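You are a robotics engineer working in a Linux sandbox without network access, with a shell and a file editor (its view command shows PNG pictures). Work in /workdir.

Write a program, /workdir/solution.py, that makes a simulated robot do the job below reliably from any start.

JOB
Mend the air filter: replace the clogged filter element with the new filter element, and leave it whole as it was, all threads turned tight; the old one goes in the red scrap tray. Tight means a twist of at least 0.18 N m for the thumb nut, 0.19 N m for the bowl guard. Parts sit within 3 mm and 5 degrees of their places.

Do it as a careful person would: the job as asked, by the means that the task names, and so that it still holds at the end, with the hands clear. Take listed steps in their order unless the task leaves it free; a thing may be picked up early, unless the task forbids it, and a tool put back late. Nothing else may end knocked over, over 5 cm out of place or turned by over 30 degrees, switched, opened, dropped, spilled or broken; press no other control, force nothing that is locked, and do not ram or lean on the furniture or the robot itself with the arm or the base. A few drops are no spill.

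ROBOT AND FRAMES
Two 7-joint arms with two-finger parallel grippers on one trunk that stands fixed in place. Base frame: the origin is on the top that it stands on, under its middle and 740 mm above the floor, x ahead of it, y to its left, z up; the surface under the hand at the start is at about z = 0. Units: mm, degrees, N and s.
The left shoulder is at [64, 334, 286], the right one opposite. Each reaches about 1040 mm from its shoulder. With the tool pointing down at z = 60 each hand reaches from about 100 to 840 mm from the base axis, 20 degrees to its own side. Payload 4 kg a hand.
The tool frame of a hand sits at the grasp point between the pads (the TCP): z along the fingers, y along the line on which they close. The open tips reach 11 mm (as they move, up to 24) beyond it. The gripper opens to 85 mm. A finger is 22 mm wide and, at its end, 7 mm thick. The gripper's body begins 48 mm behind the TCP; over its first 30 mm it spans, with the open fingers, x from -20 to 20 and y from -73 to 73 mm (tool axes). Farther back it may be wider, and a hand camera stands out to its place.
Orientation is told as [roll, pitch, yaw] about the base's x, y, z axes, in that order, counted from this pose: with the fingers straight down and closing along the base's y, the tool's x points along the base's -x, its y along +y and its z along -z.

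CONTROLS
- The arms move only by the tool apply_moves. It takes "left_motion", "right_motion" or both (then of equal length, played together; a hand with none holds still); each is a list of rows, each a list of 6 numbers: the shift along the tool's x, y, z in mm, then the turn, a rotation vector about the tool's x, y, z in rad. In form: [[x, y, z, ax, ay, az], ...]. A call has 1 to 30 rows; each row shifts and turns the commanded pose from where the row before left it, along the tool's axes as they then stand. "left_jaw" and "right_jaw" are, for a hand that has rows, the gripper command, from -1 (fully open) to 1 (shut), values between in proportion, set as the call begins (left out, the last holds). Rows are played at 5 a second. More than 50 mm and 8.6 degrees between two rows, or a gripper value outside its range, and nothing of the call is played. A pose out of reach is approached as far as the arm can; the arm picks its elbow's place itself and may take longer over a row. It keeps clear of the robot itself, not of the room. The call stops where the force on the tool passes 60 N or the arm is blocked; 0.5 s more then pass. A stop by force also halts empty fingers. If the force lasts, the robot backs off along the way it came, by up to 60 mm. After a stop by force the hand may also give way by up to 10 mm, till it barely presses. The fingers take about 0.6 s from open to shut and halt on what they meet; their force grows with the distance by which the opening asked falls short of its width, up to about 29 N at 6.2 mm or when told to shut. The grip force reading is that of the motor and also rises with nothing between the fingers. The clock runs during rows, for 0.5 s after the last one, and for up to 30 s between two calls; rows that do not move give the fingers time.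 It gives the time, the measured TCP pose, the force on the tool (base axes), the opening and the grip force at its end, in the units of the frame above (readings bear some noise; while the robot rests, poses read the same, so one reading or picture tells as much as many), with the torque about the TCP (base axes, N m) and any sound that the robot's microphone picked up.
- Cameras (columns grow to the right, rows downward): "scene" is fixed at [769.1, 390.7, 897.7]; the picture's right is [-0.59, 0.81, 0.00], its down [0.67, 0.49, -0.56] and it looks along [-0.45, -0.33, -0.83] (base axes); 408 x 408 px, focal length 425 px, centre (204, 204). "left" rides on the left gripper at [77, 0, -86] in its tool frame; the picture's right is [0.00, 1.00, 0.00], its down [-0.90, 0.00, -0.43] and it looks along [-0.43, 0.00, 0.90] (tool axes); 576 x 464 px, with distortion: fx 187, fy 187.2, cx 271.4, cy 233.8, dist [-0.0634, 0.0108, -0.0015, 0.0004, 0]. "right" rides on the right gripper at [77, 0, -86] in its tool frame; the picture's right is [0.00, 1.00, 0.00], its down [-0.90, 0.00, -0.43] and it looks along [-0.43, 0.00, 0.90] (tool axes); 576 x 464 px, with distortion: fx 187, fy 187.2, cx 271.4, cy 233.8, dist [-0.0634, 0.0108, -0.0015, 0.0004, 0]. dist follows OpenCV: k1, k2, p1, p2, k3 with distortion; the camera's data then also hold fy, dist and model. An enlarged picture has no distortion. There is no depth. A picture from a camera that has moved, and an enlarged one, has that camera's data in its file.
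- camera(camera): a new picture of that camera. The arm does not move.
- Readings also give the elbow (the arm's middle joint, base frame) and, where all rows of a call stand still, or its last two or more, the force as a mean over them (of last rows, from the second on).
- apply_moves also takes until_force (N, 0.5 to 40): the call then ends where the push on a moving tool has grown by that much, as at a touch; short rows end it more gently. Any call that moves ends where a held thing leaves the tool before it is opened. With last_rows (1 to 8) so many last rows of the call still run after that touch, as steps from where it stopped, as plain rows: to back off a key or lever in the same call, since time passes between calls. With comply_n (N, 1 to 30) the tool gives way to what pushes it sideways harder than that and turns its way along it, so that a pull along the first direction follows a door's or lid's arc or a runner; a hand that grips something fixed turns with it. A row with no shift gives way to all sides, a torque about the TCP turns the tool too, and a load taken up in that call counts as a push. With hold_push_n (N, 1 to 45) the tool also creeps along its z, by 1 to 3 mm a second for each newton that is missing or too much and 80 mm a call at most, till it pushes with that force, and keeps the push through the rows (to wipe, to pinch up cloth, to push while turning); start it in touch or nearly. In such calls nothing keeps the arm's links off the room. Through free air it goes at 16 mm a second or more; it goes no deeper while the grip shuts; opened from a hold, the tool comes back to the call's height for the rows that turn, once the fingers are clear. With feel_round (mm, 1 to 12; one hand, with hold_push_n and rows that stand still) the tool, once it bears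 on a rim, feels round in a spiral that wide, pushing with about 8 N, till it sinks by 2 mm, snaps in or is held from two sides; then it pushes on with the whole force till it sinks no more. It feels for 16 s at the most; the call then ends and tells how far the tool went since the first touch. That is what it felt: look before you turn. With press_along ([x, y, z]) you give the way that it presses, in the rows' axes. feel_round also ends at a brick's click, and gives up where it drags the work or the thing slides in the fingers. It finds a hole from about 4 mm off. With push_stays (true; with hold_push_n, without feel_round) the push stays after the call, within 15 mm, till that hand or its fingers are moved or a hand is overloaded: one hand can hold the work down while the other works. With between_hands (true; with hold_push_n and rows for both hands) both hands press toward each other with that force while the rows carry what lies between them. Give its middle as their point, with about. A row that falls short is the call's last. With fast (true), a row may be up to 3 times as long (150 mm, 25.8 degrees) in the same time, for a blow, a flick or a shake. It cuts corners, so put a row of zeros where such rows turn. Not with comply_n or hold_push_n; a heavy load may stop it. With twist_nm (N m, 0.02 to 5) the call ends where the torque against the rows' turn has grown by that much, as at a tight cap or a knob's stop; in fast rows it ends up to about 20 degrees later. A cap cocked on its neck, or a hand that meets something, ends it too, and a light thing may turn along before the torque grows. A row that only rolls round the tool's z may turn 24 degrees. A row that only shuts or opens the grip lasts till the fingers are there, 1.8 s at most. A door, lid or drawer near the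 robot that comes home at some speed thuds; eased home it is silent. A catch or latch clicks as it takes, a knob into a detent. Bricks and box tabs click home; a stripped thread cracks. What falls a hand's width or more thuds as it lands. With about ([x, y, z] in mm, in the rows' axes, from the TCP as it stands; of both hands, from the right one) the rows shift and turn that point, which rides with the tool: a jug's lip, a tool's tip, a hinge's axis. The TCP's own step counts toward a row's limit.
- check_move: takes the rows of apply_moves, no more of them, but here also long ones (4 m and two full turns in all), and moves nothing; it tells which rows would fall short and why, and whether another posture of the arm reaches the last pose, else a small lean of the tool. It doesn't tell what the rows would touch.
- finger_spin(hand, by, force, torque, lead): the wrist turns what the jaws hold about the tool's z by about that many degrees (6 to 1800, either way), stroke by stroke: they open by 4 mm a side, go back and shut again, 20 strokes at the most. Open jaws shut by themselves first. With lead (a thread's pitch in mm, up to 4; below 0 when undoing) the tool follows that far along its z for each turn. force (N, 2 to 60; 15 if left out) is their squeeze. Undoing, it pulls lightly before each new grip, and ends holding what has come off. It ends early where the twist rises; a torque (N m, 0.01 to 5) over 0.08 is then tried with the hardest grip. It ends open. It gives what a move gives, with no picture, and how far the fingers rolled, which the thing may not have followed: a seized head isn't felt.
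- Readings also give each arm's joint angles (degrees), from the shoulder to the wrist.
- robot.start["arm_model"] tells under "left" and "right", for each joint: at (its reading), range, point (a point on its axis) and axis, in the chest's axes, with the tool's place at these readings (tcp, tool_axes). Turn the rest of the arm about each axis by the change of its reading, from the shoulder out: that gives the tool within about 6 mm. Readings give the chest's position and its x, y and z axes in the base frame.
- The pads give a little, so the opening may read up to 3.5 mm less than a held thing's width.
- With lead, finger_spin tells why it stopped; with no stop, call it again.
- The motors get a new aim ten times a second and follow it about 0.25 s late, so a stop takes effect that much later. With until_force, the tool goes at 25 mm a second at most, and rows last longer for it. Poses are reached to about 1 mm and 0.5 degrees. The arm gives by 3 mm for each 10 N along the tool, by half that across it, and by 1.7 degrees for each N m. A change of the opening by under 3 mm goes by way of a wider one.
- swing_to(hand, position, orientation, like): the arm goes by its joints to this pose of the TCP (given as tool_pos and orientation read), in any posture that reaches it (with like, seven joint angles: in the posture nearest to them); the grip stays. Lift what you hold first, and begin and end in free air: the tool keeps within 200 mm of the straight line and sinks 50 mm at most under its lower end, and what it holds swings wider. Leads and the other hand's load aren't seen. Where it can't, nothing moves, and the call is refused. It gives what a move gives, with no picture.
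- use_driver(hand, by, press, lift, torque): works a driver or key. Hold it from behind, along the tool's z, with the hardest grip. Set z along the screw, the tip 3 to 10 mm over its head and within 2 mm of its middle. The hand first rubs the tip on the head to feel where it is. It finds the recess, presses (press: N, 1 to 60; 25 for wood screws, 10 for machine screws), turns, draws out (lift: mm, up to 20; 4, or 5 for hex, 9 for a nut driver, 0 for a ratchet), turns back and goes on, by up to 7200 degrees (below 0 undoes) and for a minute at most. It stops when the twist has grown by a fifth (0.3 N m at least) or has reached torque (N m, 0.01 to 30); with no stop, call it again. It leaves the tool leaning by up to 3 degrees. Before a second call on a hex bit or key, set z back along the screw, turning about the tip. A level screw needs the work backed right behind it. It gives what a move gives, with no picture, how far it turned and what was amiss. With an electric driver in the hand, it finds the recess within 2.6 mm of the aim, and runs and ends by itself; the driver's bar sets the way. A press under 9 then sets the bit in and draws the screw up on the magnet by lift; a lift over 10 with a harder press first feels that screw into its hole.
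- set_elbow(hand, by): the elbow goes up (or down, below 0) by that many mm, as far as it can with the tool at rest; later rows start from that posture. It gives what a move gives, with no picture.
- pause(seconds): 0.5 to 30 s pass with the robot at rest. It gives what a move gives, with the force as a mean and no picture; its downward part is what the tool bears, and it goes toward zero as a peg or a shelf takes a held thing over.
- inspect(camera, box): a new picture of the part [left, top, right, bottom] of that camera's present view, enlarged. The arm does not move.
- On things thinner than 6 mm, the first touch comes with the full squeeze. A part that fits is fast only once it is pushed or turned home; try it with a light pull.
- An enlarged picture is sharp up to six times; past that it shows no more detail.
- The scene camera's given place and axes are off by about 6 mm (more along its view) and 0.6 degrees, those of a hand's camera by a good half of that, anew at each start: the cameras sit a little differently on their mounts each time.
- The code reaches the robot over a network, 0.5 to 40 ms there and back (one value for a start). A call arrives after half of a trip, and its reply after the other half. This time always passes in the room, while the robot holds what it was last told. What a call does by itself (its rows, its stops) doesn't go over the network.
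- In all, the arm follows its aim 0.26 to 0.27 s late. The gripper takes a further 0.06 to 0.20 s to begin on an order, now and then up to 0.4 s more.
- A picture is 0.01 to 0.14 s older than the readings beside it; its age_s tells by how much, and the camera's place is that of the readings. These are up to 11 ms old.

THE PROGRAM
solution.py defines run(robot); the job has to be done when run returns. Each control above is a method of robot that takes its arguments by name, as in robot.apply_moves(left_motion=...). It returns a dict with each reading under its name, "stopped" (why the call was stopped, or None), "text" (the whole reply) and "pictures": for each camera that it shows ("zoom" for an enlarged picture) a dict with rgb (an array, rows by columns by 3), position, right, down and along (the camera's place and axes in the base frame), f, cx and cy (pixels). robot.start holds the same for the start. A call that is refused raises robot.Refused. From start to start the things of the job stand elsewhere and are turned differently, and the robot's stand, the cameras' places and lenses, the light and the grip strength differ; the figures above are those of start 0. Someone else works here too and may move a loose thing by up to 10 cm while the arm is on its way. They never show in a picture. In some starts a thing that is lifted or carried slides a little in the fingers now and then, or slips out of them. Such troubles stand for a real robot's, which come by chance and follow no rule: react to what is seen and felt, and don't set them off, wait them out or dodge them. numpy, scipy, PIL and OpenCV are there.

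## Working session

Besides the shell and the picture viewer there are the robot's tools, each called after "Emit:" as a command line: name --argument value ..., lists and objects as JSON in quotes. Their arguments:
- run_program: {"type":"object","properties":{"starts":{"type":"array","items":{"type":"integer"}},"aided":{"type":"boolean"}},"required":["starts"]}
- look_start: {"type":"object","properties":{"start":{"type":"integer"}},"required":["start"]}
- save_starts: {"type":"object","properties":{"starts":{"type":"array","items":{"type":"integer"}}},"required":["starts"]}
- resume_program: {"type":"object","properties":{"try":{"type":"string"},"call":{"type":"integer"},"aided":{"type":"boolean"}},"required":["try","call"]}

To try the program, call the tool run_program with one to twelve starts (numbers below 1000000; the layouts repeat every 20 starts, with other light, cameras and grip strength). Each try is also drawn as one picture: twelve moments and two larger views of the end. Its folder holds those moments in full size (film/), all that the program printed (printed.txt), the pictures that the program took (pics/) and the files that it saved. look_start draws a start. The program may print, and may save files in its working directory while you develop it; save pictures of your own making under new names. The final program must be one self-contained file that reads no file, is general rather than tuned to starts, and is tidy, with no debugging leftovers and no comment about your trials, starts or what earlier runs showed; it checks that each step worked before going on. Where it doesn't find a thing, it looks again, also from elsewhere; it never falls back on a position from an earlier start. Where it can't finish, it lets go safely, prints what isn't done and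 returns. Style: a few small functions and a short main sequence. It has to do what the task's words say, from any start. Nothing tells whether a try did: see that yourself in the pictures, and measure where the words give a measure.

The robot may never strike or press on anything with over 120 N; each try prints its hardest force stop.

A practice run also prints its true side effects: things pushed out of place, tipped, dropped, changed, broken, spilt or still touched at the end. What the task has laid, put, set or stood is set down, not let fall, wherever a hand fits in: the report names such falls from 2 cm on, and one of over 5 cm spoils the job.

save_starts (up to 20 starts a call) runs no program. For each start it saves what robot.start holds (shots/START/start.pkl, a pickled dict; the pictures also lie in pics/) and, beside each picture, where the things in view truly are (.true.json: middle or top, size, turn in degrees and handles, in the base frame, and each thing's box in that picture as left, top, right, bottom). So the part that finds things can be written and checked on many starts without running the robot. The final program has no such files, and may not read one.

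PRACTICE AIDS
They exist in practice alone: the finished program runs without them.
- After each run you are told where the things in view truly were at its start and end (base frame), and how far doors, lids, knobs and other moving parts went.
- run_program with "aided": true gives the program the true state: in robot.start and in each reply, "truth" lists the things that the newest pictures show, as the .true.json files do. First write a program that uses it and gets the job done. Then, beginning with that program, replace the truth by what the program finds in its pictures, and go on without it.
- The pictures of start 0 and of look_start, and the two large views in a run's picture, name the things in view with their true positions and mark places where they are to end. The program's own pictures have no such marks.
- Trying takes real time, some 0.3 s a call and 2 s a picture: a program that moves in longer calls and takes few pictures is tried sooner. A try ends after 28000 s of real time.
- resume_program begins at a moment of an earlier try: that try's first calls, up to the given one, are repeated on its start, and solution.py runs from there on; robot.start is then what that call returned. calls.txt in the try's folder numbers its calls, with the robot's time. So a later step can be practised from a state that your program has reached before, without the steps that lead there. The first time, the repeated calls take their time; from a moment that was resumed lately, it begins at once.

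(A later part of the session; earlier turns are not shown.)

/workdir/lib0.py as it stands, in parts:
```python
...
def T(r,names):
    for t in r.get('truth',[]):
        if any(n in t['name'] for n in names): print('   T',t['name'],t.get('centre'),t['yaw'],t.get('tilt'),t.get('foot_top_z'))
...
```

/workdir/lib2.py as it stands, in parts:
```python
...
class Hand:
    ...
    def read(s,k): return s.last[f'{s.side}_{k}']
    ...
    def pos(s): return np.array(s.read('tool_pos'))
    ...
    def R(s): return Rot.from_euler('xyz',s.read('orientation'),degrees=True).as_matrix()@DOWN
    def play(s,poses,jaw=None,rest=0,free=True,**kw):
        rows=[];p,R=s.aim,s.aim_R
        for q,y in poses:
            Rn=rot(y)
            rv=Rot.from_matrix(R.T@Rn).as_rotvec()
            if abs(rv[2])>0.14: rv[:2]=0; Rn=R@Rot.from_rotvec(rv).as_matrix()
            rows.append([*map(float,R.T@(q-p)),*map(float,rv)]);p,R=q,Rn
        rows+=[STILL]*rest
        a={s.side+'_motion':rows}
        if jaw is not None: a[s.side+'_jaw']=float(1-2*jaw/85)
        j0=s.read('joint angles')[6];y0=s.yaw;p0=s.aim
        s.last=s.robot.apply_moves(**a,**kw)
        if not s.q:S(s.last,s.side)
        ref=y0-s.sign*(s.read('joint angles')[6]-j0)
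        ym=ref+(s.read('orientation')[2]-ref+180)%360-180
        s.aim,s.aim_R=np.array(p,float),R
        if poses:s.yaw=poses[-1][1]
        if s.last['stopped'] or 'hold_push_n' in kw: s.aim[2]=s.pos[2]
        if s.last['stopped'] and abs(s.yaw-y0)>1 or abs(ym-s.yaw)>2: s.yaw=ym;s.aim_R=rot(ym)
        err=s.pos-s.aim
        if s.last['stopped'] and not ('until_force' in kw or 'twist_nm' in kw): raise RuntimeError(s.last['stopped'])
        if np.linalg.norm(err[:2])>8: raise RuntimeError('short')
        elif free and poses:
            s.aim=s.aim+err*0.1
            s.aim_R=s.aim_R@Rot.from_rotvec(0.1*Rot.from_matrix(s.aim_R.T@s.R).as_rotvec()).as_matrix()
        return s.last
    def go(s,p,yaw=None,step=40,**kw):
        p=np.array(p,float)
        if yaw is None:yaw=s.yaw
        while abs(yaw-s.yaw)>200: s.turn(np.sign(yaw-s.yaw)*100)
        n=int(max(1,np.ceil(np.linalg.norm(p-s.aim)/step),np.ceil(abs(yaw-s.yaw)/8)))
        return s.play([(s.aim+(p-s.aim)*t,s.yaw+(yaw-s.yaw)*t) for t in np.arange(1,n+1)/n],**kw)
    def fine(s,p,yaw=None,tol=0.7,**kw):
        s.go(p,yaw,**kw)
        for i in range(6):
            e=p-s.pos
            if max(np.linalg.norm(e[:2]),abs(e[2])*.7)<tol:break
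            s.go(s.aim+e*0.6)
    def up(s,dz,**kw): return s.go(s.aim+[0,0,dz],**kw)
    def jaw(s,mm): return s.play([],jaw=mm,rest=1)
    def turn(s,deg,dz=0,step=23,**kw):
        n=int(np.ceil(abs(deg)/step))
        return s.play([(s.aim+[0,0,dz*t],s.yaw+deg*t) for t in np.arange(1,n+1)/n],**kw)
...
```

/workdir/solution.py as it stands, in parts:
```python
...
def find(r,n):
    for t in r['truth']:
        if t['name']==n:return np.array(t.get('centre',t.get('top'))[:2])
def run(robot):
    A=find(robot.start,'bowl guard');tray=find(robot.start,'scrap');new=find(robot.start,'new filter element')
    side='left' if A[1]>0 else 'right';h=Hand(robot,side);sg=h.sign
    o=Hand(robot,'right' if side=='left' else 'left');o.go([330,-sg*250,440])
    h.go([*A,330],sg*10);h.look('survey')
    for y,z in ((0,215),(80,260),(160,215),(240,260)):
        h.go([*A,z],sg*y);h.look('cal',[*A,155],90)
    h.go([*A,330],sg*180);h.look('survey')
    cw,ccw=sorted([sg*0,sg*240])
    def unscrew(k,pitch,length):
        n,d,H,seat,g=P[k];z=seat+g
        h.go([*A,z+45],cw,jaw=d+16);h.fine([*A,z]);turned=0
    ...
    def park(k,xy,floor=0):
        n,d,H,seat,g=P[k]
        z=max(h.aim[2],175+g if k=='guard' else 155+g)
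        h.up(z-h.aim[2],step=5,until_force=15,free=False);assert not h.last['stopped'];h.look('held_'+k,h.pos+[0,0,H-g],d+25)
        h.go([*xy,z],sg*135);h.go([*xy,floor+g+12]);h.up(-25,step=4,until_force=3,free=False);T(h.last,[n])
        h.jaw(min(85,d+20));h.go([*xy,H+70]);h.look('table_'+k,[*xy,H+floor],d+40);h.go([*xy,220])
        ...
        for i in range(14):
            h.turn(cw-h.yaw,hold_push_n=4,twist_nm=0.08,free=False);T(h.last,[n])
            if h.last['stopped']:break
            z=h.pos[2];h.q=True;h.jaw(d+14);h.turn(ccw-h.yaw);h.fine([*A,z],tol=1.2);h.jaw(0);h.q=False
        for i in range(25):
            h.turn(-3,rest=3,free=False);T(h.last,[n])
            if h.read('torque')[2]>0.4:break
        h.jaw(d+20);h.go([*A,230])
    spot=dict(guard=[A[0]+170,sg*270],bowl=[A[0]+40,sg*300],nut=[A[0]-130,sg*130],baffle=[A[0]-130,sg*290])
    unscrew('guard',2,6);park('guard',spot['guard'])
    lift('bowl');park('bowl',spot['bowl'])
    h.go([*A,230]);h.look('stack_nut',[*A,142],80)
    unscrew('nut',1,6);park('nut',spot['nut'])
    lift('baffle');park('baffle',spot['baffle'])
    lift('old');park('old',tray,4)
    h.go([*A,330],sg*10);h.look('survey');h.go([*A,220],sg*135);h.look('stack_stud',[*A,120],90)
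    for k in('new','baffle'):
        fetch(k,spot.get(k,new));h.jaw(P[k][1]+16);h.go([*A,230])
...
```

Emit:
run_program --starts '[4]' --aided true

```text
start 4: the program crashed; ended at 230 s after 131 calls; force stops 1, the hardest at 60 N; side effects: af element is still touched; af nut is still touched; picture: runs/012_start4/film.png
truly, at the start (base frame, mm): swirl ring middle [390.0, -85.0, 71.0], turned 0.0 degrees; new filter element middle [231.0, -124.0, 20.0], turned -126.0 degrees; clear filter bowl middle [390.0, -85.0, 112.0], turned 0.0 degrees; bowl guard middle [390.0, -85.0, 103.0], turned 0.0 degrees; clogged filter element middle [390.0, -85.0, 96.0], turned 0.0 degrees; scrap top [625.0, -85.0, 4.0], turned 0.0 degrees; air filter leaflet middle [452.0, 146.0, 133.0], turned 8.0 degrees
truly, at the end (base frame, mm): swirl ring middle [390.0, -85.0, 71.0], turned 0.0 degrees; new filter element middle [229.0, -122.0, 20.0], turned -126.0 degrees; baffle disc middle [390.0, -85.0, 122.0], turned 0.0 degrees; clear filter bowl middle [429.0, -299.0, 52.0], turned 1.0 degrees; thumb nut middle [260.0, -131.0, 44.0], turned 108.0 degrees; bowl guard middle [560.0, -270.0, 52.0], turned -13.0 degrees; clogged filter element middle [390.0, -85.0, 96.0], turned 0.0 degrees; scrap top [625.0, -85.0, 4.0], turned 0.0 degrees; air filter leaflet middle [452.0, 146.0, 133.0], turned 8.0 degrees; red scrap tray middle [625.0, -85.0, 18.0], turned 0.0 degrees
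 op 27.3 29.8  {}
   T thumb nut [390.0, -85.0, 140.0] 121.0 0 [133.0, 147.0]
201.2 [390.0, -85.2, 161.6] [0.2, 0.1, 0.2] F [0.1, 1.2, -0.2] M [0.0, 0.04, 0.01] op 27.3 30.0 stopped in row 3 (right hand): the force on the tool changed {}
211.0 [389.4, -85.1, 160.7] [0.1, 0.0, 0.3] F [-3.0, 3.9, -2.9] M [0.06, 0.02, -0.04] op 27.2 29.1  {}
   T thumb nut [390.0, -85.0, 141.0] 2.0 0 [134.0, 148.0]
212.0 [389.4, -85.1, 160.8] [0.1, 0.1, 0.7] F [-3.4, 1.6, -2.5] M [-0.03, 0.1, 0.02] op 27.2 29.9 stopped in row 2 (right hand): the force on the tool changed {}
222.5 [390.0, -84.9, 163.3] [-0.1, 0.0, 0.3] F [-3.5, 1.1, 0.2] M [0.04, 0.09, -0.02] op 27.2 29.1  {}
   T thumb nut [391.0, -85.0, 144.0] -117.0 0 [137.0, 151.0]
223.8 [390.8, -85.0, 173.2] [-0.2, 0.0, 0.0] F [0.3, -0.8, -0.4] M [0.03, -0.01, 0.0] op 27.2 29.9  {}
224.7 [391.5, -85.3, 181.7] [-0.2, 0.0, 0.0] F [0.4, -0.1, -1.1] M [0.01, -0.02, 0.02] op 27.2 29.8  {}
228.7 [260.6, -131.1, 183.4] [0.1, -0.1, -134.9] F [-0.8, -0.1, -1.2] M [0.03, -0.02, 0.0] op 27.2 29.2  {}
230.2 [261.2, -130.2, 63.7] [-0.2, -0.8, -135.2] F [-0.1, -0.9, 2.2] M [0.0, -0.01, -0.01] op 27.2 30.6 stopped in row 4 (right hand): the force on the tool passed  {'stops so far': '1, the hardest at 60 N'}
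Traceback (most recent call last):
  File "solution.py", line 61, in run
    unscrew('nut',1,6);park('nut',spot['nut'])
                       ~~~~^^^^^^^^^^^^^^^^^^^
  File "solution.py", line 32, in park
    h.go([*xy,z],sg*135);h.go([*xy,floor+g+12]);h.up(-25,step=4,until_force=3,free=False);T(h.last,[n])
                         ~~~~^^^^^^^^^^^^^^^^^^
  File "/workdir/lib2.py", line 50, in go
    return s.play([(s.aim+(p-s.aim)*t,s.yaw+(yaw-s.yaw)*t) for t in np.arange(1,n+1)/n],**kw)
           ~~~~~~^^^^^^^^^^^^^^^^^^^^^^^^^^^^^^^^^^^^^^^^^^^^^^^^^^^^^^^^^^^^^^^^^^^^^^^^^^^^
  File "/workdir/lib2.py", line 39, in play
    if s.last['stopped'] and not ('until_force' in kw or 'twist_nm' in kw): raise RuntimeError(s.last['stopped'])
                                                                            ^^^^^^^^^^^^^^^^^^^^^^^^^^^^^^^^^^^^^
RuntimeError: stopped in row 4 (right hand): the force on the tool passed its limit at 60 N (the readings are from after the stop); the commanded pose is now the measured one
```

```bash
cd /workdir; wc -l runs/012_start4/printed.txt; ls runs/012_start4 | head -5
```

```text
98 runs/012_start4/printed.txt
calls.txt
film
film.png
p000_survey.pkl
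p001_cal.pkl
```

```bash
cd /workdir; grep -A1 -B0 'T bowl guard\|T thumb' runs/012_start4/printed.txt | grep '   T' | cut -c1-70 | tr '\n' ';'; tail -4 runs/012_start4/calls.txt; python3 - <<'E'
s=open('/workdir/solution.py').read()
s=s.replace("A=find(robot.start,'bowl guard');tray=find(robot.start,'scrap');new=find(robot.start,'new filter element')","A=np.array([390.,-85]);tray=np.array([625.,-85]);new=np.array([231.,-124])")
a=s.index("    o=Hand(robot");b=s.index("    cw,ccw=")
s=s[:a]+s[b:]
a=s.index("    unscrew('guard'");b=s.index("park('nut',spot")
s=s[:a]+"    "+s[b:]
s=s.replace("nut=[A[0]-130,sg*130],baffle=[A[0]-130,sg*290]","nut=[300,-220],baffle=[270,0]")
s=s.replace("h.up(z-h.aim[2],step=5,until_force=15,free=False);assert","h.up(z-h.aim[2]+.5,step=5,until_force=15,free=False);assert")
open('/workdir/solution.py','w').write(s)
E
```

```text
   T bowl guard [390.0, -85.0, 104.0] -120.0 0 [52.0, 157.0];   T bowl guard [390.0, -85.0, 106.0] 122.0 0 [53.0, 158.0];   T bowl guard [390.0, -85.0, 107.0] 2.0 0 [55.0, 159.0];   T bowl guard [390.0, -85.0, 108.0] -118.0 0 [56.0, 161.0];   T bowl guard [391.0, -85.0, 110.0] 123.0 1 [57.0, 163.0];   T bowl guard [560.0, -270.0, 53.0] -13.0 0 [0.0, 105.0];   T thumb nut [390.0, -85.0, 136.0] -121.0 0 [129.0, 143.0];   T thumb nut [390.0, -85.0, 136.0] 119.0 0 [129.0, 143.0];   T thumb nut [390.0, -85.0, 137.0] -1.0 0 [130.0, 144.0];   T thumb nut [390.0, -85.0, 138.0] -120.0 0 [131.0, 145.0];   T thumb nut [390.0, -85.0, 138.0] 120.0 0 [131.0, 145.0];   T thumb nut [390.0, -85.0, 139.0] 0.0 0 [132.0, 146.0];   T thumb nut [390.0, -85.0, 140.0] -119.0 0 [133.0, 147.0];   T thumb nut [390.0, -85.0, 140.0] 121.0 0 [133.0, 147.0];   T thumb nut [390.0, -85.0, 141.0] 2.0 0 [134.0, 148.0];   T thumb nut [391.0, -85.0, 144.0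] -117.0 0 [137.0, 151.0];128 224.7 s apply_moves
129 224.8 s inspect
130 228.7 s apply_moves
131 230.2 s apply_moves
```

Emit:
resume_program --try "012_start4" --call 130 --aided true

```text
start 4: the program ran to its end; ended at 612 s after 233 calls; force stops 0; side effects: none; picture: runs/013_start4/film.png
truly, at the start (base frame, mm): swirl ring middle [390.0, -85.0, 71.0], turned 0.0 degrees; new filter element middle [231.0, -124.0, 20.0], turned -126.0 degrees; clear filter bowl middle [390.0, -85.0, 112.0], turned 0.0 degrees; bowl guard middle [390.0, -85.0, 103.0], turned 0.0 degrees; clogged filter element middle [390.0, -85.0, 96.0], turned 0.0 degrees; scrap top [625.0, -85.0, 4.0], turned 0.0 degrees; air filter leaflet middle [452.0, 146.0, 133.0], turned 8.0 degrees
truly, at the end (base frame, mm): swirl ring middle [390.0, -85.0, 71.0], turned -9.0 degrees; new filter element middle [390.0, -85.0, 96.0], turned 134.0 degrees; clear filter bowl middle [391.0, -85.0, 112.0], turned 0.0 degrees; thumb nut middle [390.0, -85.0, 135.0], turned 9.0 degrees; bowl guard middle [390.0, -85.0, 103.0], turned 122.0 degrees; clogged filter element middle [626.0, -85.0, 24.0], turned 1.0 degrees; scrap top [625.0, -85.0, 4.0], turned 0.0 degrees; air filter leaflet middle [455.0, 151.0, 133.0], turned 7.0 degrees; red scrap tray middle [625.0, -85.0, 18.0], turned 0.0 degrees
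wl guard [390.0, -85.0, 109.0] 123.0 0 [57.0, 161.0]
535.0 [390.2, -85.3, 146.0] [-0.1, 0.1, 120.0] F [0.6, 1.1, -0.1] M [0.01, -0.03, 0.01] op 54.9 29.7  {}
   T bowl guard [390.0, -85.0, 108.0] -117.0 0 [55.0, 160.0]
550.9 [390.3, -85.3, 144.4] [0.0, 0.1, 119.8] F [2.2, -0.6, 3.5] M [-0.03, 0.07, 0.03] op 55.6 29.5  {}
   T bowl guard [390.0, -85.0, 106.0] 3.0 0 [54.0, 159.0]
567.8 [390.4, -85.4, 141.1] [0.1, 0.0, 119.8] F [0.9, -0.8, 2.8] M [0.02, 0.07, 0.06] op 55.6 29.9  {}
   T bowl guard [390.0, -85.0, 105.0] 123.0 0 [53.0, 157.0]
584.5 [390.6, -86.0, 138.3] [-0.2, 0.0, 120.1] F [0.0, -0.8, 3.4] M [0.03, 0.08, 0.05] op 55.2 30.3  {}
   T bowl guard [390.0, -85.0, 104.0] -117.0 0 [51.0, 156.0]
599.1 [390.2, -85.2, 137.4] [-0.2, 0.1, -98.3] F [-0.4, -0.3, 0.4] M [0.02, 0.02, -0.09] op 55.6 29.6 stopped in row 5 (right hand): the torque grew by the amount {}
   T bowl guard [390.0, -85.0, 103.0] 145.0 0 [51.0, 155.0]
600.4 [390.2, -85.2, 137.4] [-0.2, 0.1, -100.7] F [0.32, -0.67, 0.13] M [0.03, -0.02, 0.17] op 55.6 29.7  {}
   T bowl guard [390.0, -85.0, 103.0] 142.0 0 [51.0, 155.0]
601.8 [390.2, -85.2, 137.4] [-0.2, 0.0, -103.8] F [-1.17, -2.38, 0.97] M [0.05, -0.01, 0.19] op 55.6 29.2  {}
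   T bowl guard [390.0, -85.0, 103.0] 139.0 0 [51.0, 155.0]
603.1 [390.2, -85.2, 137.3] [-0.2, 0.1, -106.8] F [-0.09, -0.09, 0.27] M [0.0, -0.01, 0.2] op 55.6 29.6  {}
   T bowl guard [390.0, -85.0, 103.0] 136.0 0 [51.0, 155.0]
604.4 [390.2, -85.2, 137.3] [-0.2, 0.1, -109.6] F [0.34, -0.21, -0.11] M [0.01, -0.03, 0.25] op 55.6 29.6  {}
   T bowl guard [390.0, -85.0, 103.0] 133.0 0 [51.0, 155.0]
605.8 [390.2, -85.2, 137.3] [-0.1, 0.1, -112.6] F [-0.02, -0.65, 0.77] M [0.0, 0.02, 0.31] op 55.6 29.8  {}
   T bowl guard [390.0, -85.0, 103.0] 130.0 0 [51.0, 155.0]
607.1 [390.2, -85.2, 137.3] [-0.1, 0.1, -115.5] F [0.25, -0.08, 0.3] M [-0.03, 0.02, 0.33] op 55.6 29.8  {}
   T bowl guard [390.0, -85.0, 103.0] 127.0 0 [51.0, 155.0]
608.4 [390.0, -85.2, 137.2] [-0.1, 0.0, -118.5] F [0.5, -0.31, -0.21] M [-0.02, -0.04, 0.33] op 55.6 29.5  {}
   T bowl guard [390.0, -85.0, 103.0] 124.0 0 [51.0, 155.0]
609.8 [389.9, -85.4, 137.2] [-0.1, 0.0, -121.0] F [0.05, -0.93, 0.51] M [-0.02, 0.0, 0.67] op 56.0 29.5  {}
   T bowl guard [390.0, -85.0, 103.0] 122.0 0 [51.0, 155.0]
610.7 [389.9, -85.3, 137.1] [-0.1, 0.0, -122.0] F [-0.11, -0.22, -0.28] M [0.04, -0.05, 0.0] op 76.1 0.0  {}
611.8 [390.8, -87.5, 229.0] [-0.1, 0.1, -122.0] F [0.4, -1.0, 0.2] M [0.01, 0.01, -0.06] op 76.1 0.1  {}
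```

```bash
cd /workdir; sed 's/ {}//; s/stopped in row \([0-9]*\) (right hand): the/STOP\1/' runs/013_start4/printed.txt | sed -z 's/\n   T/ T/g' | awk '$1>286 && $1<545' | grep 'T \|STOP' | cut -c1-210
```

```text
290.1 [389.4, -84.7, 187.5] [0.0, 0.0, -134.9] F [-0.9, 0.4, -0.4] M [-0.01, -0.04, -0.01] op 29.4 30.0  T new filter element [389.0, -85.0, 167.0] -126.0 0 [147.0, 187.0]
294.3 [390.8, -85.3, 116.5] [-0.1, -0.1, -134.9] F [-2.6, 1.7, 1.7] M [0.01, -0.02, 0.02] op 29.4 29.5 STOP17 force on the tool change T new filter element [391.0, -85.0, 96.0] -126.0 0 [76.0, 116.0]
307.9 [390.5, -84.8, 174.3] [-0.1, 0.0, -135.0] F [-0.9, 0.0, -0.2] M [-0.01, 0.01, 0.0] op 37.7 29.4  T baffle disc [390.0, -85.0, 156.0] 0.0 0 [150.0, 162.0]
310.1 [389.8, -84.3, 150.5] [-0.1, -0.1, -135.0] F [0.4, -0.5, 1.0] M [-0.01, 0.02, -0.02] op 37.7 29.3 STOP8 force on the tool changed T baffle disc [389.0, -85.0, 132.0] 0.0 0 [126.0, 138.0]
311.1 [390.0, -84.1, 150.5] [-0.1, 0.0, -135.0] F [-0.1, 0.2, 1.2] M [0.01, 0.01, 0.0] op 37.7 29.1 STOP2 force on the tool changed T baffle disc [389.0, -85.0, 132.0] 0.0 0 [126.0, 138.0]
312.1 [390.0, -84.2, 150.5] [-0.1, 0.0, -135.0] F [-1.1, -1.2, 0.3] M [-0.02, -0.01, 0.01] op 37.7 29.5 STOP2 force on the tool changed T baffle disc [389.0, -85.0, 132.0] 0.0 0 [126.0, 138.0]
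328.5 [389.5, -84.6, 175.2] [0.1, 0.1, 0.1] F [0.0, 0.2, -0.8] M [-0.02, 0.01, 0.01] op 27.2 29.5  T thumb nut [390.0, -85.0, 156.0] -120.0 0 [149.0, 163.0]
330.2 [389.8, -84.9, 160.1] [0.1, 0.0, 0.1] F [0.2, -0.1, 0.4] M [-0.01, 0.0, -0.01] op 27.2 29.9 STOP6 force on the tool changed T thumb nut [390.0, -85.0, 141.0] -120.0 0 [134.0, 148.0]
337.0 [390.2, -85.3, 159.1] [-0.3, -0.1, 119.9] F [2.7, 1.1, 1.7] M [-0.03, -0.08, 0.03] op 27.2 29.4  T thumb nut [390.0, -85.0, 140.0] 0.0 0 [133.0, 147.0]
351.3 [389.9, -85.0, 157.0] [0.1, 0.0, 119.6] F [-2.1, 1.0, 5.7] M [0.05, 0.02, 0.06] op 27.1 29.3  T thumb nut [390.0, -85.0, 140.0] 120.0 0 [133.0, 147.0]
365.5 [389.8, -84.2, 155.0] [0.0, 0.0, 119.9] F [-2.6, 0.5, 3.2] M [-0.01, -0.02, 0.07] op 27.0 30.0  T thumb nut [390.0, -85.0, 139.0] -120.0 0 [132.0, 146.0]
380.7 [390.0, -85.2, 153.8] [0.1, 0.0, 119.5] F [2.6, -1.5, 2.7] M [-0.01, 0.03, 0.06] op 27.2 29.6  T thumb nut [390.0, -85.0, 138.0] -1.0 0 [131.0, 145.0]
394.3 [390.1, -85.4, 152.4] [0.0, 0.0, 120.1] F [0.2, 1.9, 4.1] M [-0.05, 0.08, 0.03] op 27.0 29.8  T thumb nut [390.0, -85.0, 138.0] 120.0 0 [131.0, 145.0]
409.4 [390.0, -85.0, 150.3] [-0.1, -0.3, 120.1] F [-1.8, 3.5, 4.8] M [-0.03, 0.02, 0.01] op 27.3 29.9  T thumb nut [390.0, -85.0, 137.0] -120.0 0 [130.0, 144.0]
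424.6 [390.0, -84.9, 149.0] [0.0, -0.2, 119.9] F [-1.8, -1.1, 5.6] M [-0.05, 0.05, 0.03] op 27.3 29.8  T thumb nut [390.0, -85.0, 136.0] 0.0 0 [129.0, 143.0]
439.5 [390.3, -85.4, 148.8] [-0.1, 0.1, 119.7] F [-0.4, -0.8, 3.3] M [0.01, -0.02, 0.02] op 27.1 29.8  T thumb nut [390.0, -85.0, 136.0] 120.0 0 [129.0, 143.0]
449.0 [390.1, -85.1, 148.8] [0.1, -0.1, -36.6] F [1.4, 0.8, 0.4] M [0.01, -0.06, -0.03] op 27.1 29.5 STOP2 torque grew by the amount T thumb nut [390.0, -85.0, 135.0] 83.0 0 [128.0, 142.0]
450.3 [390.1, -85.1, 148.8] [0.1, -0.1, -39.2] F [0.24, 0.12, 0.16] M [-0.05, 0.02, 0.04] op 27.1 29.9  T thumb nut [390.0, -85.0, 135.0] 81.0 0 [128.0, 142.0]
451.7 [390.1, -85.1, 148.8] [0.1, -0.1, -42.4] F [0.33, 0.11, 0.04] M [-0.02, 0.01, -0.04] op 27.1 30.1  T thumb nut [390.0, -85.0, 135.0] 77.0 0 [128.0, 142.0]
453.0 [390.0, -85.1, 148.8] [0.1, -0.1, -45.1] F [0.09, 0.27, -0.19] M [0.0, -0.03, 0.03] op 27.1 29.4  T thumb nut [390.0, -85.0, 135.0] 75.0 0 [128.0, 142.0]
454.3 [390.0, -85.1, 148.8] [0.1, -0.1, -48.2] F [0.37, -0.28, 0.17] M [0.02, 0.0, -0.02] op 27.1 29.5  T thumb nut [390.0, -85.0, 135.0] 72.0 0 [128.0, 142.0]
455.6 [390.0, -85.1, 148.8] [0.1, -0.1, -51.6] F [3.45, 1.3, 0.05] M [-0.05, 0.06, 0.04] op 27.1 29.5  T thumb nut [390.0, -85.0, 135.0] 68.0 0 [128.0, 142.0]
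457.0 [390.0, -85.1, 148.8] [0.1, -0.1, -54.4] F [2.33, -0.86, -0.05] M [0.04, 0.02, 0.02] op 27.1 29.7  T thumb nut [390.0, -85.0, 135.0] 65.0 0 [128.0, 142.0]
458.3 [390.0, -85.1, 148.8] [0.1, -0.1, -57.5] F [2.33, -0.94, 0.19] M [0.02, -0.02, 0.06] op 27.1 29.5  T thumb nut [390.0, -85.0, 135.0] 62.0 0 [128.0, 142.0]
459.6 [390.0, -85.1, 148.8] [0.1, -0.1, -60.2] F [0.57, -1.19, 2.6] M [0.01, -0.01, 0.05] op 27.1 30.1  T thumb nut [390.0, -85.0, 135.0] 60.0 0 [128.0, 142.0]
461.0 [389.9, -85.1, 148.8] [0.2, -0.1, -63.2] F [2.96, -1.43, 0.32] M [0.0, 0.02, 0.04] op 27.1 29.4  T thumb nut [390.0, -85.0, 135.0] 57.0 0 [128.0, 142.0]
462.3 [389.9, -85.1, 148.8] [0.1, -0.2, -66.1] F [0.11, -0.07, 0.52] M [-0.02, 0.0, 0.06] op 27.1 29.6  T thumb nut [390.0, -85.0, 135.0] 54.0 0 [128.0, 142.0]
463.6 [389.9, -85.1, 148.8] [0.1, -0.1, -69.3] F [0.57, -0.15, 0.11] M [0.01, -0.04, 0.07] op 27.1 30.0  T thumb nut [390.0, -85.0, 135.0] 51.0 0 [128.0, 142.0]
465.0 [389.9, -85.1, 148.8] [0.1, -0.2, -72.3] F [-2.22, -3.24, 3.09] M [0.0, 0.01, 0.05] op 27.1 30.1  T thumb nut [390.0, -85.0, 135.0] 48.0 0 [128.0, 142.0]
466.3 [389.9, -85.1, 148.8] [0.1, -0.2, -75.3] F [-0.15, -0.26, 0.03] M [0.0, 0.01, 0.05] op 27.1 29.7  T thumb nut [390.0, -85.0, 135.0] 45.0 0 [128.0, 142.0]
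467.7 [389.9, -85.1, 148.8] [0.1, -0.2, -78.1] F [0.35, 0.11, 0.2] M [0.03, 0.03, 0.02] op 27.1 29.3  T thumb nut [390.0, -85.0, 135.0] 42.0 0 [128.0, 142.0]
469.0 [389.9, -85.1, 148.7] [0.1, -0.2, -81.4] F [0.0, -0.14, 0.11] M [0.04, 0.01, 0.02] op 27.1 29.8  T thumb nut [390.0, -85.0, 135.0] 38.0 0 [128.0, 142.0]
470.3 [389.9, -85.1, 148.7] [0.1, -0.2, -84.2] F [-0.05, -0.41, 0.19] M [-0.02, 0.0, 0.06] op 27.1 29.7  T thumb nut [390.0, -85.0, 135.0] 36.0 0 [128.0, 142.0]
471.7 [389.9, -85.1, 148.7] [0.0, -0.2, -87.1] F [-0.2, 0.54, 0.37] M [0.06, 0.01, 0.03] op 27.1 29.8  T thumb nut [390.0, -85.0, 135.0] 33.0 0 [128.0, 142.0]
473.0 [389.9, -85.1, 148.7] [0.0, -0.1, -90.4] F [0.07, 0.23, 0.29] M [0.02, -0.03, 0.05] op 27.1 29.2  T thumb nut [390.0, -85.0, 135.0] 29.0 0 [128.0, 142.0]
474.3 [389.9, -85.1, 148.7] [0.0, -0.1, -93.2] F [0.21, -0.53, 0.05] M [0.0, 0.03, 0.03] op 27.1 29.8  T thumb nut [390.0, -85.0, 135.0] 27.0 0 [128.0, 142.0]
475.7 [389.9, -85.1, 148.7] [0.0, -0.1, -96.2] F [0.07, 0.58, -2.47] M [0.02, -0.01, 0.02] op 27.1 29.5  T thumb nut [390.0, -85.0, 135.0] 24.0 0 [128.0, 142.0]
477.0 [389.9, -85.1, 148.7] [0.0, -0.1, -99.5] F [0.04, 0.09, -3.15] M [0.01, -0.04, 0.0] op 27.1 29.6  T thumb nut [390.0, -85.0, 135.0] 20.0 0 [128.0, 142.0]
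478.3 [389.9, -85.1, 148.7] [0.0, -0.1, -102.0] F [0.35, 0.13, -3.4] M [0.01, 0.0, 0.02] op 27.1 29.4  T thumb nut [390.0, -85.0, 135.0] 18.0 0 [128.0, 142.0]
479.7 [389.8, -85.1, 148.7] [0.0, -0.1, -105.1] F [-0.14, -0.18, -0.14] M [0.01, 0.01, 0.04] op 27.1 30.2  T thumb nut [390.0, -85.0, 135.0] 15.0 0 [128.0, 142.0]
481.0 [389.8, -85.1, 148.7] [0.0, -0.1, -108.3] F [0.01, 0.78, 0.03] M [-0.01, 0.02, 0.06] op 27.1 29.5  T thumb nut [390.0, -85.0, 135.0] 11.0 0 [128.0, 142.0]
482.3 [389.8, -85.1, 148.7] [0.0, -0.1, -111.2] F [0.0, -0.33, 0.37] M [-0.02, 0.01, 0.06] op 27.1 30.0  T thumb nut [390.0, -85.0, 135.0] 9.0 0 [128.0, 142.0]
499.1 [390.1, -84.9, 227.7] [0.1, 0.2, -134.9] F [-0.1, -0.3, -0.5] M [-0.01, 0.01, 0.0] op 48.0 29.6  T clear filter bowl [390.0, -85.0, 199.0] 0.0 0 [148.0, 251.0]
503.9 [390.5, -84.4, 139.8] [0.2, 0.2, -134.8] F [0.3, -0.9, 2.7] M [-0.05, 0.02, 0.0] op 48.0 29.7  T clear filter bowl [390.0, -85.0, 112.0] 0.0 0 [60.0, 163.0]
521.1 [390.7, -85.0, 261.3] [-0.1, 0.1, -0.4] F [-0.3, -0.3, -1.5] M [0.0, -0.01, -0.01] op 54.9 29.3  T bowl guard [391.0, -85.0, 223.0] 123.0 0 [170.0, 275.0]
527.1 [390.0, -85.8, 150.9] [-0.1, 0.1, 0.2] F [-0.1, 0.2, -0.1] M [0.01, 0.04, 0.01] op 54.9 29.6 STOP27 force on the tool change T bowl guard [390.0, -86.0, 112.0] 123.0 0 [60.0, 165.0]
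528.2 [389.7, -85.1, 147.3] [-0.1, 0.2, 0.1] F [0.5, -0.4, 0.5] M [0.05, 0.01, 0.0] op 54.9 29.3 STOP3 force on the tool changed T bowl guard [390.0, -85.0, 109.0] 123.0 0 [57.0, 161.0]
535.0 [390.2, -85.3, 146.0] [-0.1, 0.1, 120.0] F [0.6, 1.1, -0.1] M [0.01, -0.03, 0.01] op 54.9 29.7  T bowl guard [390.0, -85.0, 108.0] -117.0 0 [55.0, 160.0]
```

View /workdir/runs/013_start4/film.png

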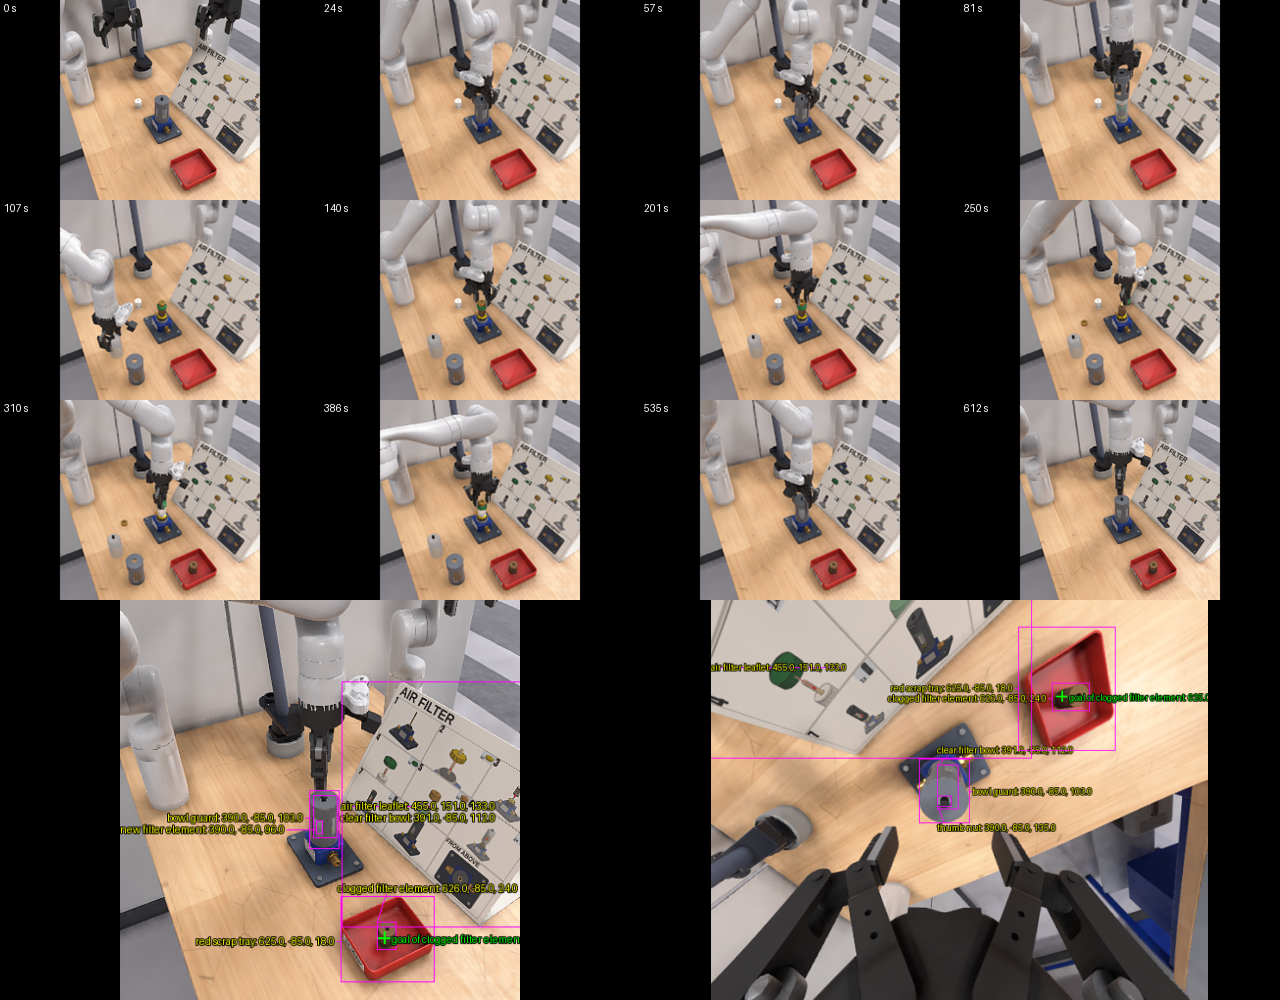

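```bash
cd /workdir; python3 - <<'E'
s=open('lib2.py').read()
s=s.replace("def play(s,poses,jaw=None,rest=0,free=True,**kw):\n        rows=[];","def play(s,poses,jaw=None,rest=0,free=True,wait=0,**kw):\n        rows=[STILL]*wait;")
s=s.replace("if s.last['stopped'] and not ('until_force' in kw or 'twist_nm' in kw)","if s.last['stopped'] and not ('until_force' in kw or 'twist_nm' in kw or 'feel_round' in kw)")
open('lib2.py','w').write(s)
E
cat > solution.py <<'E'
import sys,time; sys.path.insert(0,'/workdir')
from lib2 import *
def run(robot):
    A=np.array([390.,-85]);h=Hand(robot,'right');n='thumb nut'
    cw,ccw=-260,30
    h.go([*A,185],ccw);h.fine([*A,172]);T(h.last,[n])
    h.go([*A,150],step=4.5,until_force=5,free=False);T(h.last,[n])
    z=h.pos[2]
    h.turn(-60,hold_push_n=4,twist_nm=0.2,free=False);T(h.last,[n])
    h.turn(cw-h.yaw,-0.6,twist_nm=0.2,free=False);T(h.last,[n]);done=290
    while done<2160-60:
        h.turn(ccw-h.yaw,z-done/360-h.aim[2],jaw=42,wait=3)
        if np.linalg.norm(h.pos[:2]-A)>1.2:h.fine([*A,z-done/360])
        d=min(290,2100-done)
        h.turn(-d,-d/360,jaw=0,wait=3,twist_nm=0.2,free=False);T(h.last,[n]);done+=ccw-h.yaw
        if done>2095:break
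    h.q=True
    for i in range(40):
        h.turn(-3 if i<12 else -2,rest=2,free=False);print(round(h.yaw),h.read('orientation')[2],h.read('torque')[2],[t['yaw'] for t in h.last['truth'] if t['name']==n],h.last['text'].count('sound'),end=' | ')
        if h.read('torque')[2]>0.6:break
    print();h.q=False
    h.jaw(42);h.jaw(0)
    for i in range(8):
        h.turn(2,rest=2,free=False);print(h.read('torque')[2],[t['yaw'] for t in h.last['truth'] if t['name']==n],end=' | ')
    print()
    h.turn(30,step=5,free=False)
    h.turn(-56,step=2,free=False,twist_nm=0.2);T(h.last,[n])
    h.play([],rest=2,free=False)
    h.turn(-10,step=0.5,free=False,twist_nm=0.3);T(h.last,[n])
    h.play([],rest=2,free=False)
E
```

```text
(no output)
```

Emit:
resume_program --try "012_start4" --call 130 --aided true

```text
start 4: the program ran to its end; ended at 392 s after 76 calls; force stops 0; side effects: af nut is still touched; picture: runs/014_start4/film.png
truly, at the start (base frame, mm): swirl ring middle [390.0, -85.0, 71.0], turned 0.0 degrees; new filter element middle [231.0, -124.0, 20.0], turned -126.0 degrees; clear filter bowl middle [390.0, -85.0, 112.0], turned 0.0 degrees; bowl guard middle [390.0, -85.0, 103.0], turned 0.0 degrees; clogged filter element middle [390.0, -85.0, 96.0], turned 0.0 degrees; scrap top [625.0, -85.0, 4.0], turned 0.0 degrees; air filter leaflet middle [452.0, 146.0, 133.0], turned 8.0 degrees
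truly, at the end (base frame, mm): swirl ring middle [390.0, -85.0, 71.0], turned 0.0 degrees; new filter element middle [231.0, -124.0, 20.0], turned -126.0 degrees; baffle disc middle [390.0, -85.0, 122.0], turned -1.0 degrees; clear filter bowl middle [429.0, -298.0, 52.0], turned 0.0 degrees; thumb nut middle [390.0, -85.0, 135.0], turned -102.0 degrees; bowl guard middle [559.0, -270.0, 52.0], turned -12.0 degrees; clogged filter element middle [390.0, -85.0, 96.0], turned -1.0 degrees; scrap top [625.0, -85.0, 4.0], turned 0.0 degrees; air filter leaflet middle [452.0, 146.0, 133.0], turned 8.0 degrees; red scrap tray middle [625.0, -85.0, 18.0], turned 0.0 degrees
87.0] 0 | -102 -101.8 0.08 [-89.0] 0 | -104 -103.7 0.13 [-91.0] 0 | -106 -105.9 0.12 [-93.0] 0 | -108 -107.8 0.1 [-95.0] 0 | -110 -109.7 0.13 [-97.0] 0 | -112 -111.7 0.18 [-98.0] 0 | -114 -113.8 0.16 [-100.0] 0 | -116 -115.7 0.26 [-102.0] 0 | -118 -117.5 0.31 [-103.0] 0 | -120 -119.7 0.36 [-104.0] 0 | -122 -121.5 0.32 [-106.0] 0 | -124 -123.6 0.36 [-107.0] 0 | -126 -125.4 0.19 [-109.0] 0 | -128 -127.5 0.31 [-110.0] 0 | -130 -129.3 0.31 [-111.0] 0 | -132 -131.6 0.18 [-113.0] 0 | 
363.1 [389.7, -86.0, 149.6] [0.0, -0.1, -132.2] F [0.28, -0.05, -0.53] M [-0.03, -0.06, -0.04] op 42.0 0.0  {}
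364.3 [389.5, -85.8, 149.6] [0.0, -0.1, -132.1] F [-0.75, 0.4, 0.15] M [-0.08, -0.05, 0.26] op 26.8 30.0  {}
365.4 [389.6, -85.7, 149.7] [0.0, -0.1, -130.4] F [-0.06, 0.89, 0.24] M [0.16, 0.13, -0.05] op 26.8 29.7  {}
-0.05 [-113.0] | 366.5 [389.8, -85.5, 149.6] [0.0, -0.1, -128.5] F [-1.59, 2.01, -0.12] M [0.07, 0.03, -0.09] op 26.4 30.1  {}
-0.09 [-113.0] | 367.7 [389.8, -85.4, 149.8] [0.0, -0.1, -126.9] F [-0.62, 1.48, 0.12] M [-0.02, 0.04, -0.37] op 26.4 29.3  {}
-0.37 [-112.0] | 368.8 [389.7, -85.6, 149.8] [0.0, -0.1, -124.9] F [-0.13, -0.03, 0.01] M [0.01, 0.08, -0.45] op 26.8 30.5  {}
-0.45 [-112.0] | 369.9 [389.7, -85.6, 149.8] [0.0, -0.1, -122.5] F [-2.56, 1.13, 0.52] M [-0.05, -0.21, -0.08] op 26.8 29.5  {}
-0.08 [-110.0] | 371.1 [389.8, -85.6, 149.8] [-0.1, -0.1, -120.4] F [-1.86, 0.73, 0.71] M [0.08, 0.0, -0.38] op 26.8 30.1  {}
-0.38 [-108.0] | 372.2 [389.8, -85.6, 149.8] [0.0, -0.1, -118.6] F [-0.61, 0.48, 0.11] M [0.0, 0.24, -0.22] op 26.8 29.7  {}
-0.22 [-106.0] | 373.4 [389.8, -85.6, 149.8] [0.0, -0.1, -116.6] F [-0.09, 0.09, 0.41] M [-0.07, 0.21, -0.18] op 26.8 29.6  {}
-0.18 [-104.0] | 
375.9 [390.1, -85.7, 149.9] [0.0, -0.1, -86.0] F [0.5, 1.1, -2.6] M [0.03, 0.0, 0.08] op 26.8 29.7  {}
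381.7 [389.9, -85.4, 149.9] [0.2, -0.3, -108.4] F [-0.7, -0.8, 0.1] M [0.05, 0.06, -0.12] op 26.3 29.5 stopped in row 12 (right hand): the torque grew by the amoun {}
   T thumb nut [390.0, -85.0, 135.0] -95.0 0 [128.0, 142.0]
383.4 [389.9, -85.4, 149.9] [0.3, -0.3, -108.2] F [-0.81, -0.47, 0.41] M [0.02, -0.06, -0.05] op 26.3 29.6  {}
390.8 [389.8, -85.4, 149.8] [0.2, -0.4, -116.1] F [-0.6, -0.5, -0.4] M [-0.03, -0.06, -0.02] op 26.3 30.2 stopped in row 19 (right hand): the torque grew by the amoun {}
   T thumb nut [390.0, -85.0, 135.0] -102.0 0 [128.0, 142.0]
391.7 [389.8, -85.4, 149.8] [0.2, -0.4, -116.0] F [-0.15, -0.07, 0.42] M [0.03, 0.03, -0.06] op 26.3 29.3  {}
```

```bash
cd /workdir; sed 's/ {}//; s/stopped in row \([0-9]*\) (right hand): the/STOP\1/' runs/014_start4/printed.txt | sed -z 's/\n   T/ T/g' | head -32
```

```text
235.1 [389.8, -83.4, 183.4] [-0.2, -0.5, 29.7] F [-0.5, -0.8, -1.5] M [0.02, -0.01, 0.01] op 27.1 29.9 
235.8 [390.0, -83.7, 170.1] [-0.2, -0.5, 29.8] F [-0.3, -0.5, 0.6] M [-0.01, 0.0, -0.01] op 27.1 30.2 
236.6 [391.1, -84.2, 172.2] [-0.2, -0.5, 29.8] F [-1.0, 0.4, -1.2] M [0.01, 0.02, 0.02] op 27.1 29.8 
237.3 [390.4, -85.1, 172.1] [-0.2, -0.5, 29.8] F [-0.9, 0.0, -0.7] M [0.0, 0.03, 0.04] op 27.1 29.6  T thumb nut [391.0, -85.0, 152.0] -90.0 0 [145.0, 159.0]
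238.8 [389.4, -85.3, 161.4] [0.1, -0.2, 29.8] F [0.2, 1.4, 1.0] M [-0.04, -0.03, 0.0] op 27.1 29.6 STOP5 force on the tool changed T thumb nut [390.0, -85.0, 141.0] -90.0 0 [134.0, 148.0]
240.9 [389.2, -84.7, 161.1] [0.1, 0.0, -30.0] F [-3.1, -0.7, 5.2] M [-0.02, -0.01, 0.03] op 27.1 29.4  T thumb nut [390.0, -85.0, 141.0] -150.0 0 [134.0, 148.0]
244.2 [390.0, -86.0, 160.1] [-0.4, -0.4, 100.0] F [-1.0, -0.1, 3.2] M [0.09, -0.01, 0.04] op 27.1 29.7  T thumb nut [390.0, -85.0, 140.0] -19.0 0 [133.0, 147.0]
250.1 [391.0, -85.5, 157.8] [0.3, -0.1, 30.1] F [-0.5, -0.6, -1.0] M [0.07, 0.02, 0.0] op 42.4 0.1 
255.1 [390.0, -85.1, 157.5] [-0.2, -0.2, 99.8] F [-0.9, -1.9, -1.0] M [0.11, -0.05, -0.06] op 26.2 30.4  T thumb nut [390.0, -85.0, 139.0] 53.0 0 [132.0, 146.0]
260.1 [390.1, -85.4, 157.3] [0.0, -0.4, 30.3] F [-0.5, -0.3, -0.1] M [0.02, -0.01, 0.0] op 42.0 0.0 
265.4 [390.1, -85.4, 155.7] [-0.3, -0.5, 100.0] F [0.6, 2.0, 1.5] M [0.11, -0.09, -0.03] op 27.4 30.1  T thumb nut [390.0, -85.0, 138.0] 122.0 0 [131.0, 146.0]
270.5 [390.9, -85.5, 156.3] [0.4, 0.0, 30.1] F [-1.1, 0.1, 0.0] M [-0.01, -0.03, 0.01] op 42.1 0.1 
275.8 [390.1, -85.0, 155.7] [-0.2, -0.2, 99.9] F [-3.0, 1.2, 1.0] M [0.1, 0.04, 0.03] op 27.3 29.9  T thumb nut [390.0, -85.0, 138.0] -168.0 0 [131.0, 145.0]
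280.9 [390.3, -85.4, 153.6] [0.3, -0.1, 30.1] F [0.2, 0.5, 0.3] M [0.01, -0.01, -0.06] op 42.3 0.1 
286.0 [390.0, -84.5, 152.9] [-0.2, -0.2, 99.6] F [-2.1, 1.0, 0.7] M [0.16, 0.02, 0.03] op 26.8 29.4  T thumb nut [390.0, -85.0, 137.0] -97.0 0 [130.0, 144.0]
291.1 [390.6, -85.0, 152.9] [0.1, -0.1, 29.9] F [-0.1, 0.3, -0.2] M [-0.01, 0.01, 0.0] op 41.7 0.0 
296.4 [390.0, -84.7, 152.1] [-0.1, 0.0, 99.8] F [-2.4, -0.7, 0.8] M [0.02, 0.08, -0.01] op 27.2 30.3  T thumb nut [390.0, -85.0, 136.0] -28.0 0 [129.0, 143.0]
301.4 [389.2, -85.5, 151.8] [0.1, -0.2, 30.1] F [-0.4, 0.2, -0.3] M [-0.02, -0.01, 0.01] op 41.7 0.1 
306.6 [390.2, -86.4, 151.3] [-0.3, -0.1, 99.6] F [1.9, -5.0, 0.0] M [-0.04, 0.11, 0.01] op 26.9 29.7  T thumb nut [390.0, -85.0, 135.0] 42.0 0 [128.0, 142.0]
312.9 [390.3, -84.1, 150.8] [0.1, -0.4, 30.4] F [0.3, -0.2, 0.3] M [0.0, 0.01, 0.02] op 42.6 0.1 
315.3 [390.3, -85.4, 150.0] [0.0, 0.1, -40.2] F [1.9, 1.2, -0.6] M [0.03, 0.1, -0.02] op 26.8 29.6  T thumb nut [390.0, -85.0, 135.0] -28.0 0 [128.0, 142.0]
-43 -43.3 0.01 [-31.0] 0 | -46 -46.2 0.0 [-34.0] 0 | -49 -49.2 0.03 [-37.0] 0 | -52 -52.2 0.04 [-40.0] 0 | -55 -55.0 0.0 [-42.0] 0 | -58 -58.1 -0.02 [-45.0] 0 | -61 -61.0 -0.04 [-48.0] 0 | -64 -64.1 0.03 [-51.0] 0 | -67 -67.1 -0.03 [-54.0] 0 | -70 -70.0 0.03 [-57.0] 0 | -73 -73.0 0.02 [-60.0] 0 | -76 -75.9 0.04 [-63.0] 0 | -78 -77.9 0.02 [-65.0] 0 | -80 -80.2 0.0 [-67.0] 0 | -82 -82.2 0.04 [-69.0] 0 | -84 -83.9 0.04 [-71.0] 0 | -86 -86.1 0.03 [-73.0] 0 | -88 -88.1 0.06 [-75.0] 0 | -90 -90.1 0.08 [-77.0] 0 | -92 -92.0 0.01 [-79.0] 0 | -94 -93.9 0.11 [-81.0] 0 | -96 -95.8 0.1 [-83.0] 0 | -98 -97.9 0.07 [-85.0] 0 | -100 -100.0 0.08 [-87.0] 0 | -102 -101.8 0.08 [-89.0] 0 | -104 -103.7 0.13 [-91.0] 0 | -106 -105.9 0.12 [-93.0] 0 | -108 -107.8 0.1 [-95.0] 0 | -110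 -109.7 0.13 [-97.0] 0 | -112 -111.7 0.18 [-98.0] 0 | -114 -113.8 0.16 [-100.0] 0 | -116 -115.7 0.26 [-102.0] 0 | -118 -117.5 0.31 [-103.0] 0 | -120 -119.7 0.36 [-104.0] 0 | -122 -121.5 0.32 [-106.0] 0 | -124 -123.6 0.36 [-107.0] 0 | -126 -125.4 0.19 [-109.0] 0 | -128 -127.5 0.31 [-110.0] 0 | -130 -129.3 0.31 [-111.0] 0 | -132 -131.6 0.18 [-113.0] 0 | 
363.1 [389.7, -86.0, 149.6] [0.0, -0.1, -132.2] F [0.28, -0.05, -0.53] M [-0.03, -0.06, -0.04] op 42.0 0.0 
364.3 [389.5, -85.8, 149.6] [0.0, -0.1, -132.1] F [-0.75, 0.4, 0.15] M [-0.08, -0.05, 0.26] op 26.8 30.0 
365.4 [389.6, -85.7, 149.7] [0.0, -0.1, -130.4] F [-0.06, 0.89, 0.24] M [0.16, 0.13, -0.05] op 26.8 29.7 
-0.05 [-113.0] | 366.5 [389.8, -85.5, 149.6] [0.0, -0.1, -128.5] F [-1.59, 2.01, -0.12] M [0.07, 0.03, -0.09] op 26.4 30.1 
-0.09 [-113.0] | 367.7 [389.8, -85.4, 149.8] [0.0, -0.1, -126.9] F [-0.62, 1.48, 0.12] M [-0.02, 0.04, -0.37] op 26.4 29.3 
-0.37 [-112.0] | 368.8 [389.7, -85.6, 149.8] [0.0, -0.1, -124.9] F [-0.13, -0.03, 0.01] M [0.01, 0.08, -0.45] op 26.8 30.5 
-0.45 [-112.0] | 369.9 [389.7, -85.6, 149.8] [0.0, -0.1, -122.5] F [-2.56, 1.13, 0.52] M [-0.05, -0.21, -0.08] op 26.8 29.5 
-0.08 [-110.0] | 371.1 [389.8, -85.6, 149.8] [-0.1, -0.1, -120.4] F [-1.86, 0.73, 0.71] M [0.08, 0.0, -0.38] op 26.8 30.1 
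-0.38 [-108.0] | 372.2 [389.8, -85.6, 149.8] [0.0, -0.1, -118.6] F [-0.61, 0.48, 0.11] M [0.0, 0.24, -0.22] op 26.8 29.7 
-0.22 [-106.0] | 373.4 [389.8, -85.6, 149.8] [0.0, -0.1, -116.6] F [-0.09, 0.09, 0.41] M [-0.07, 0.21, -0.18] op 26.8 29.6 
```

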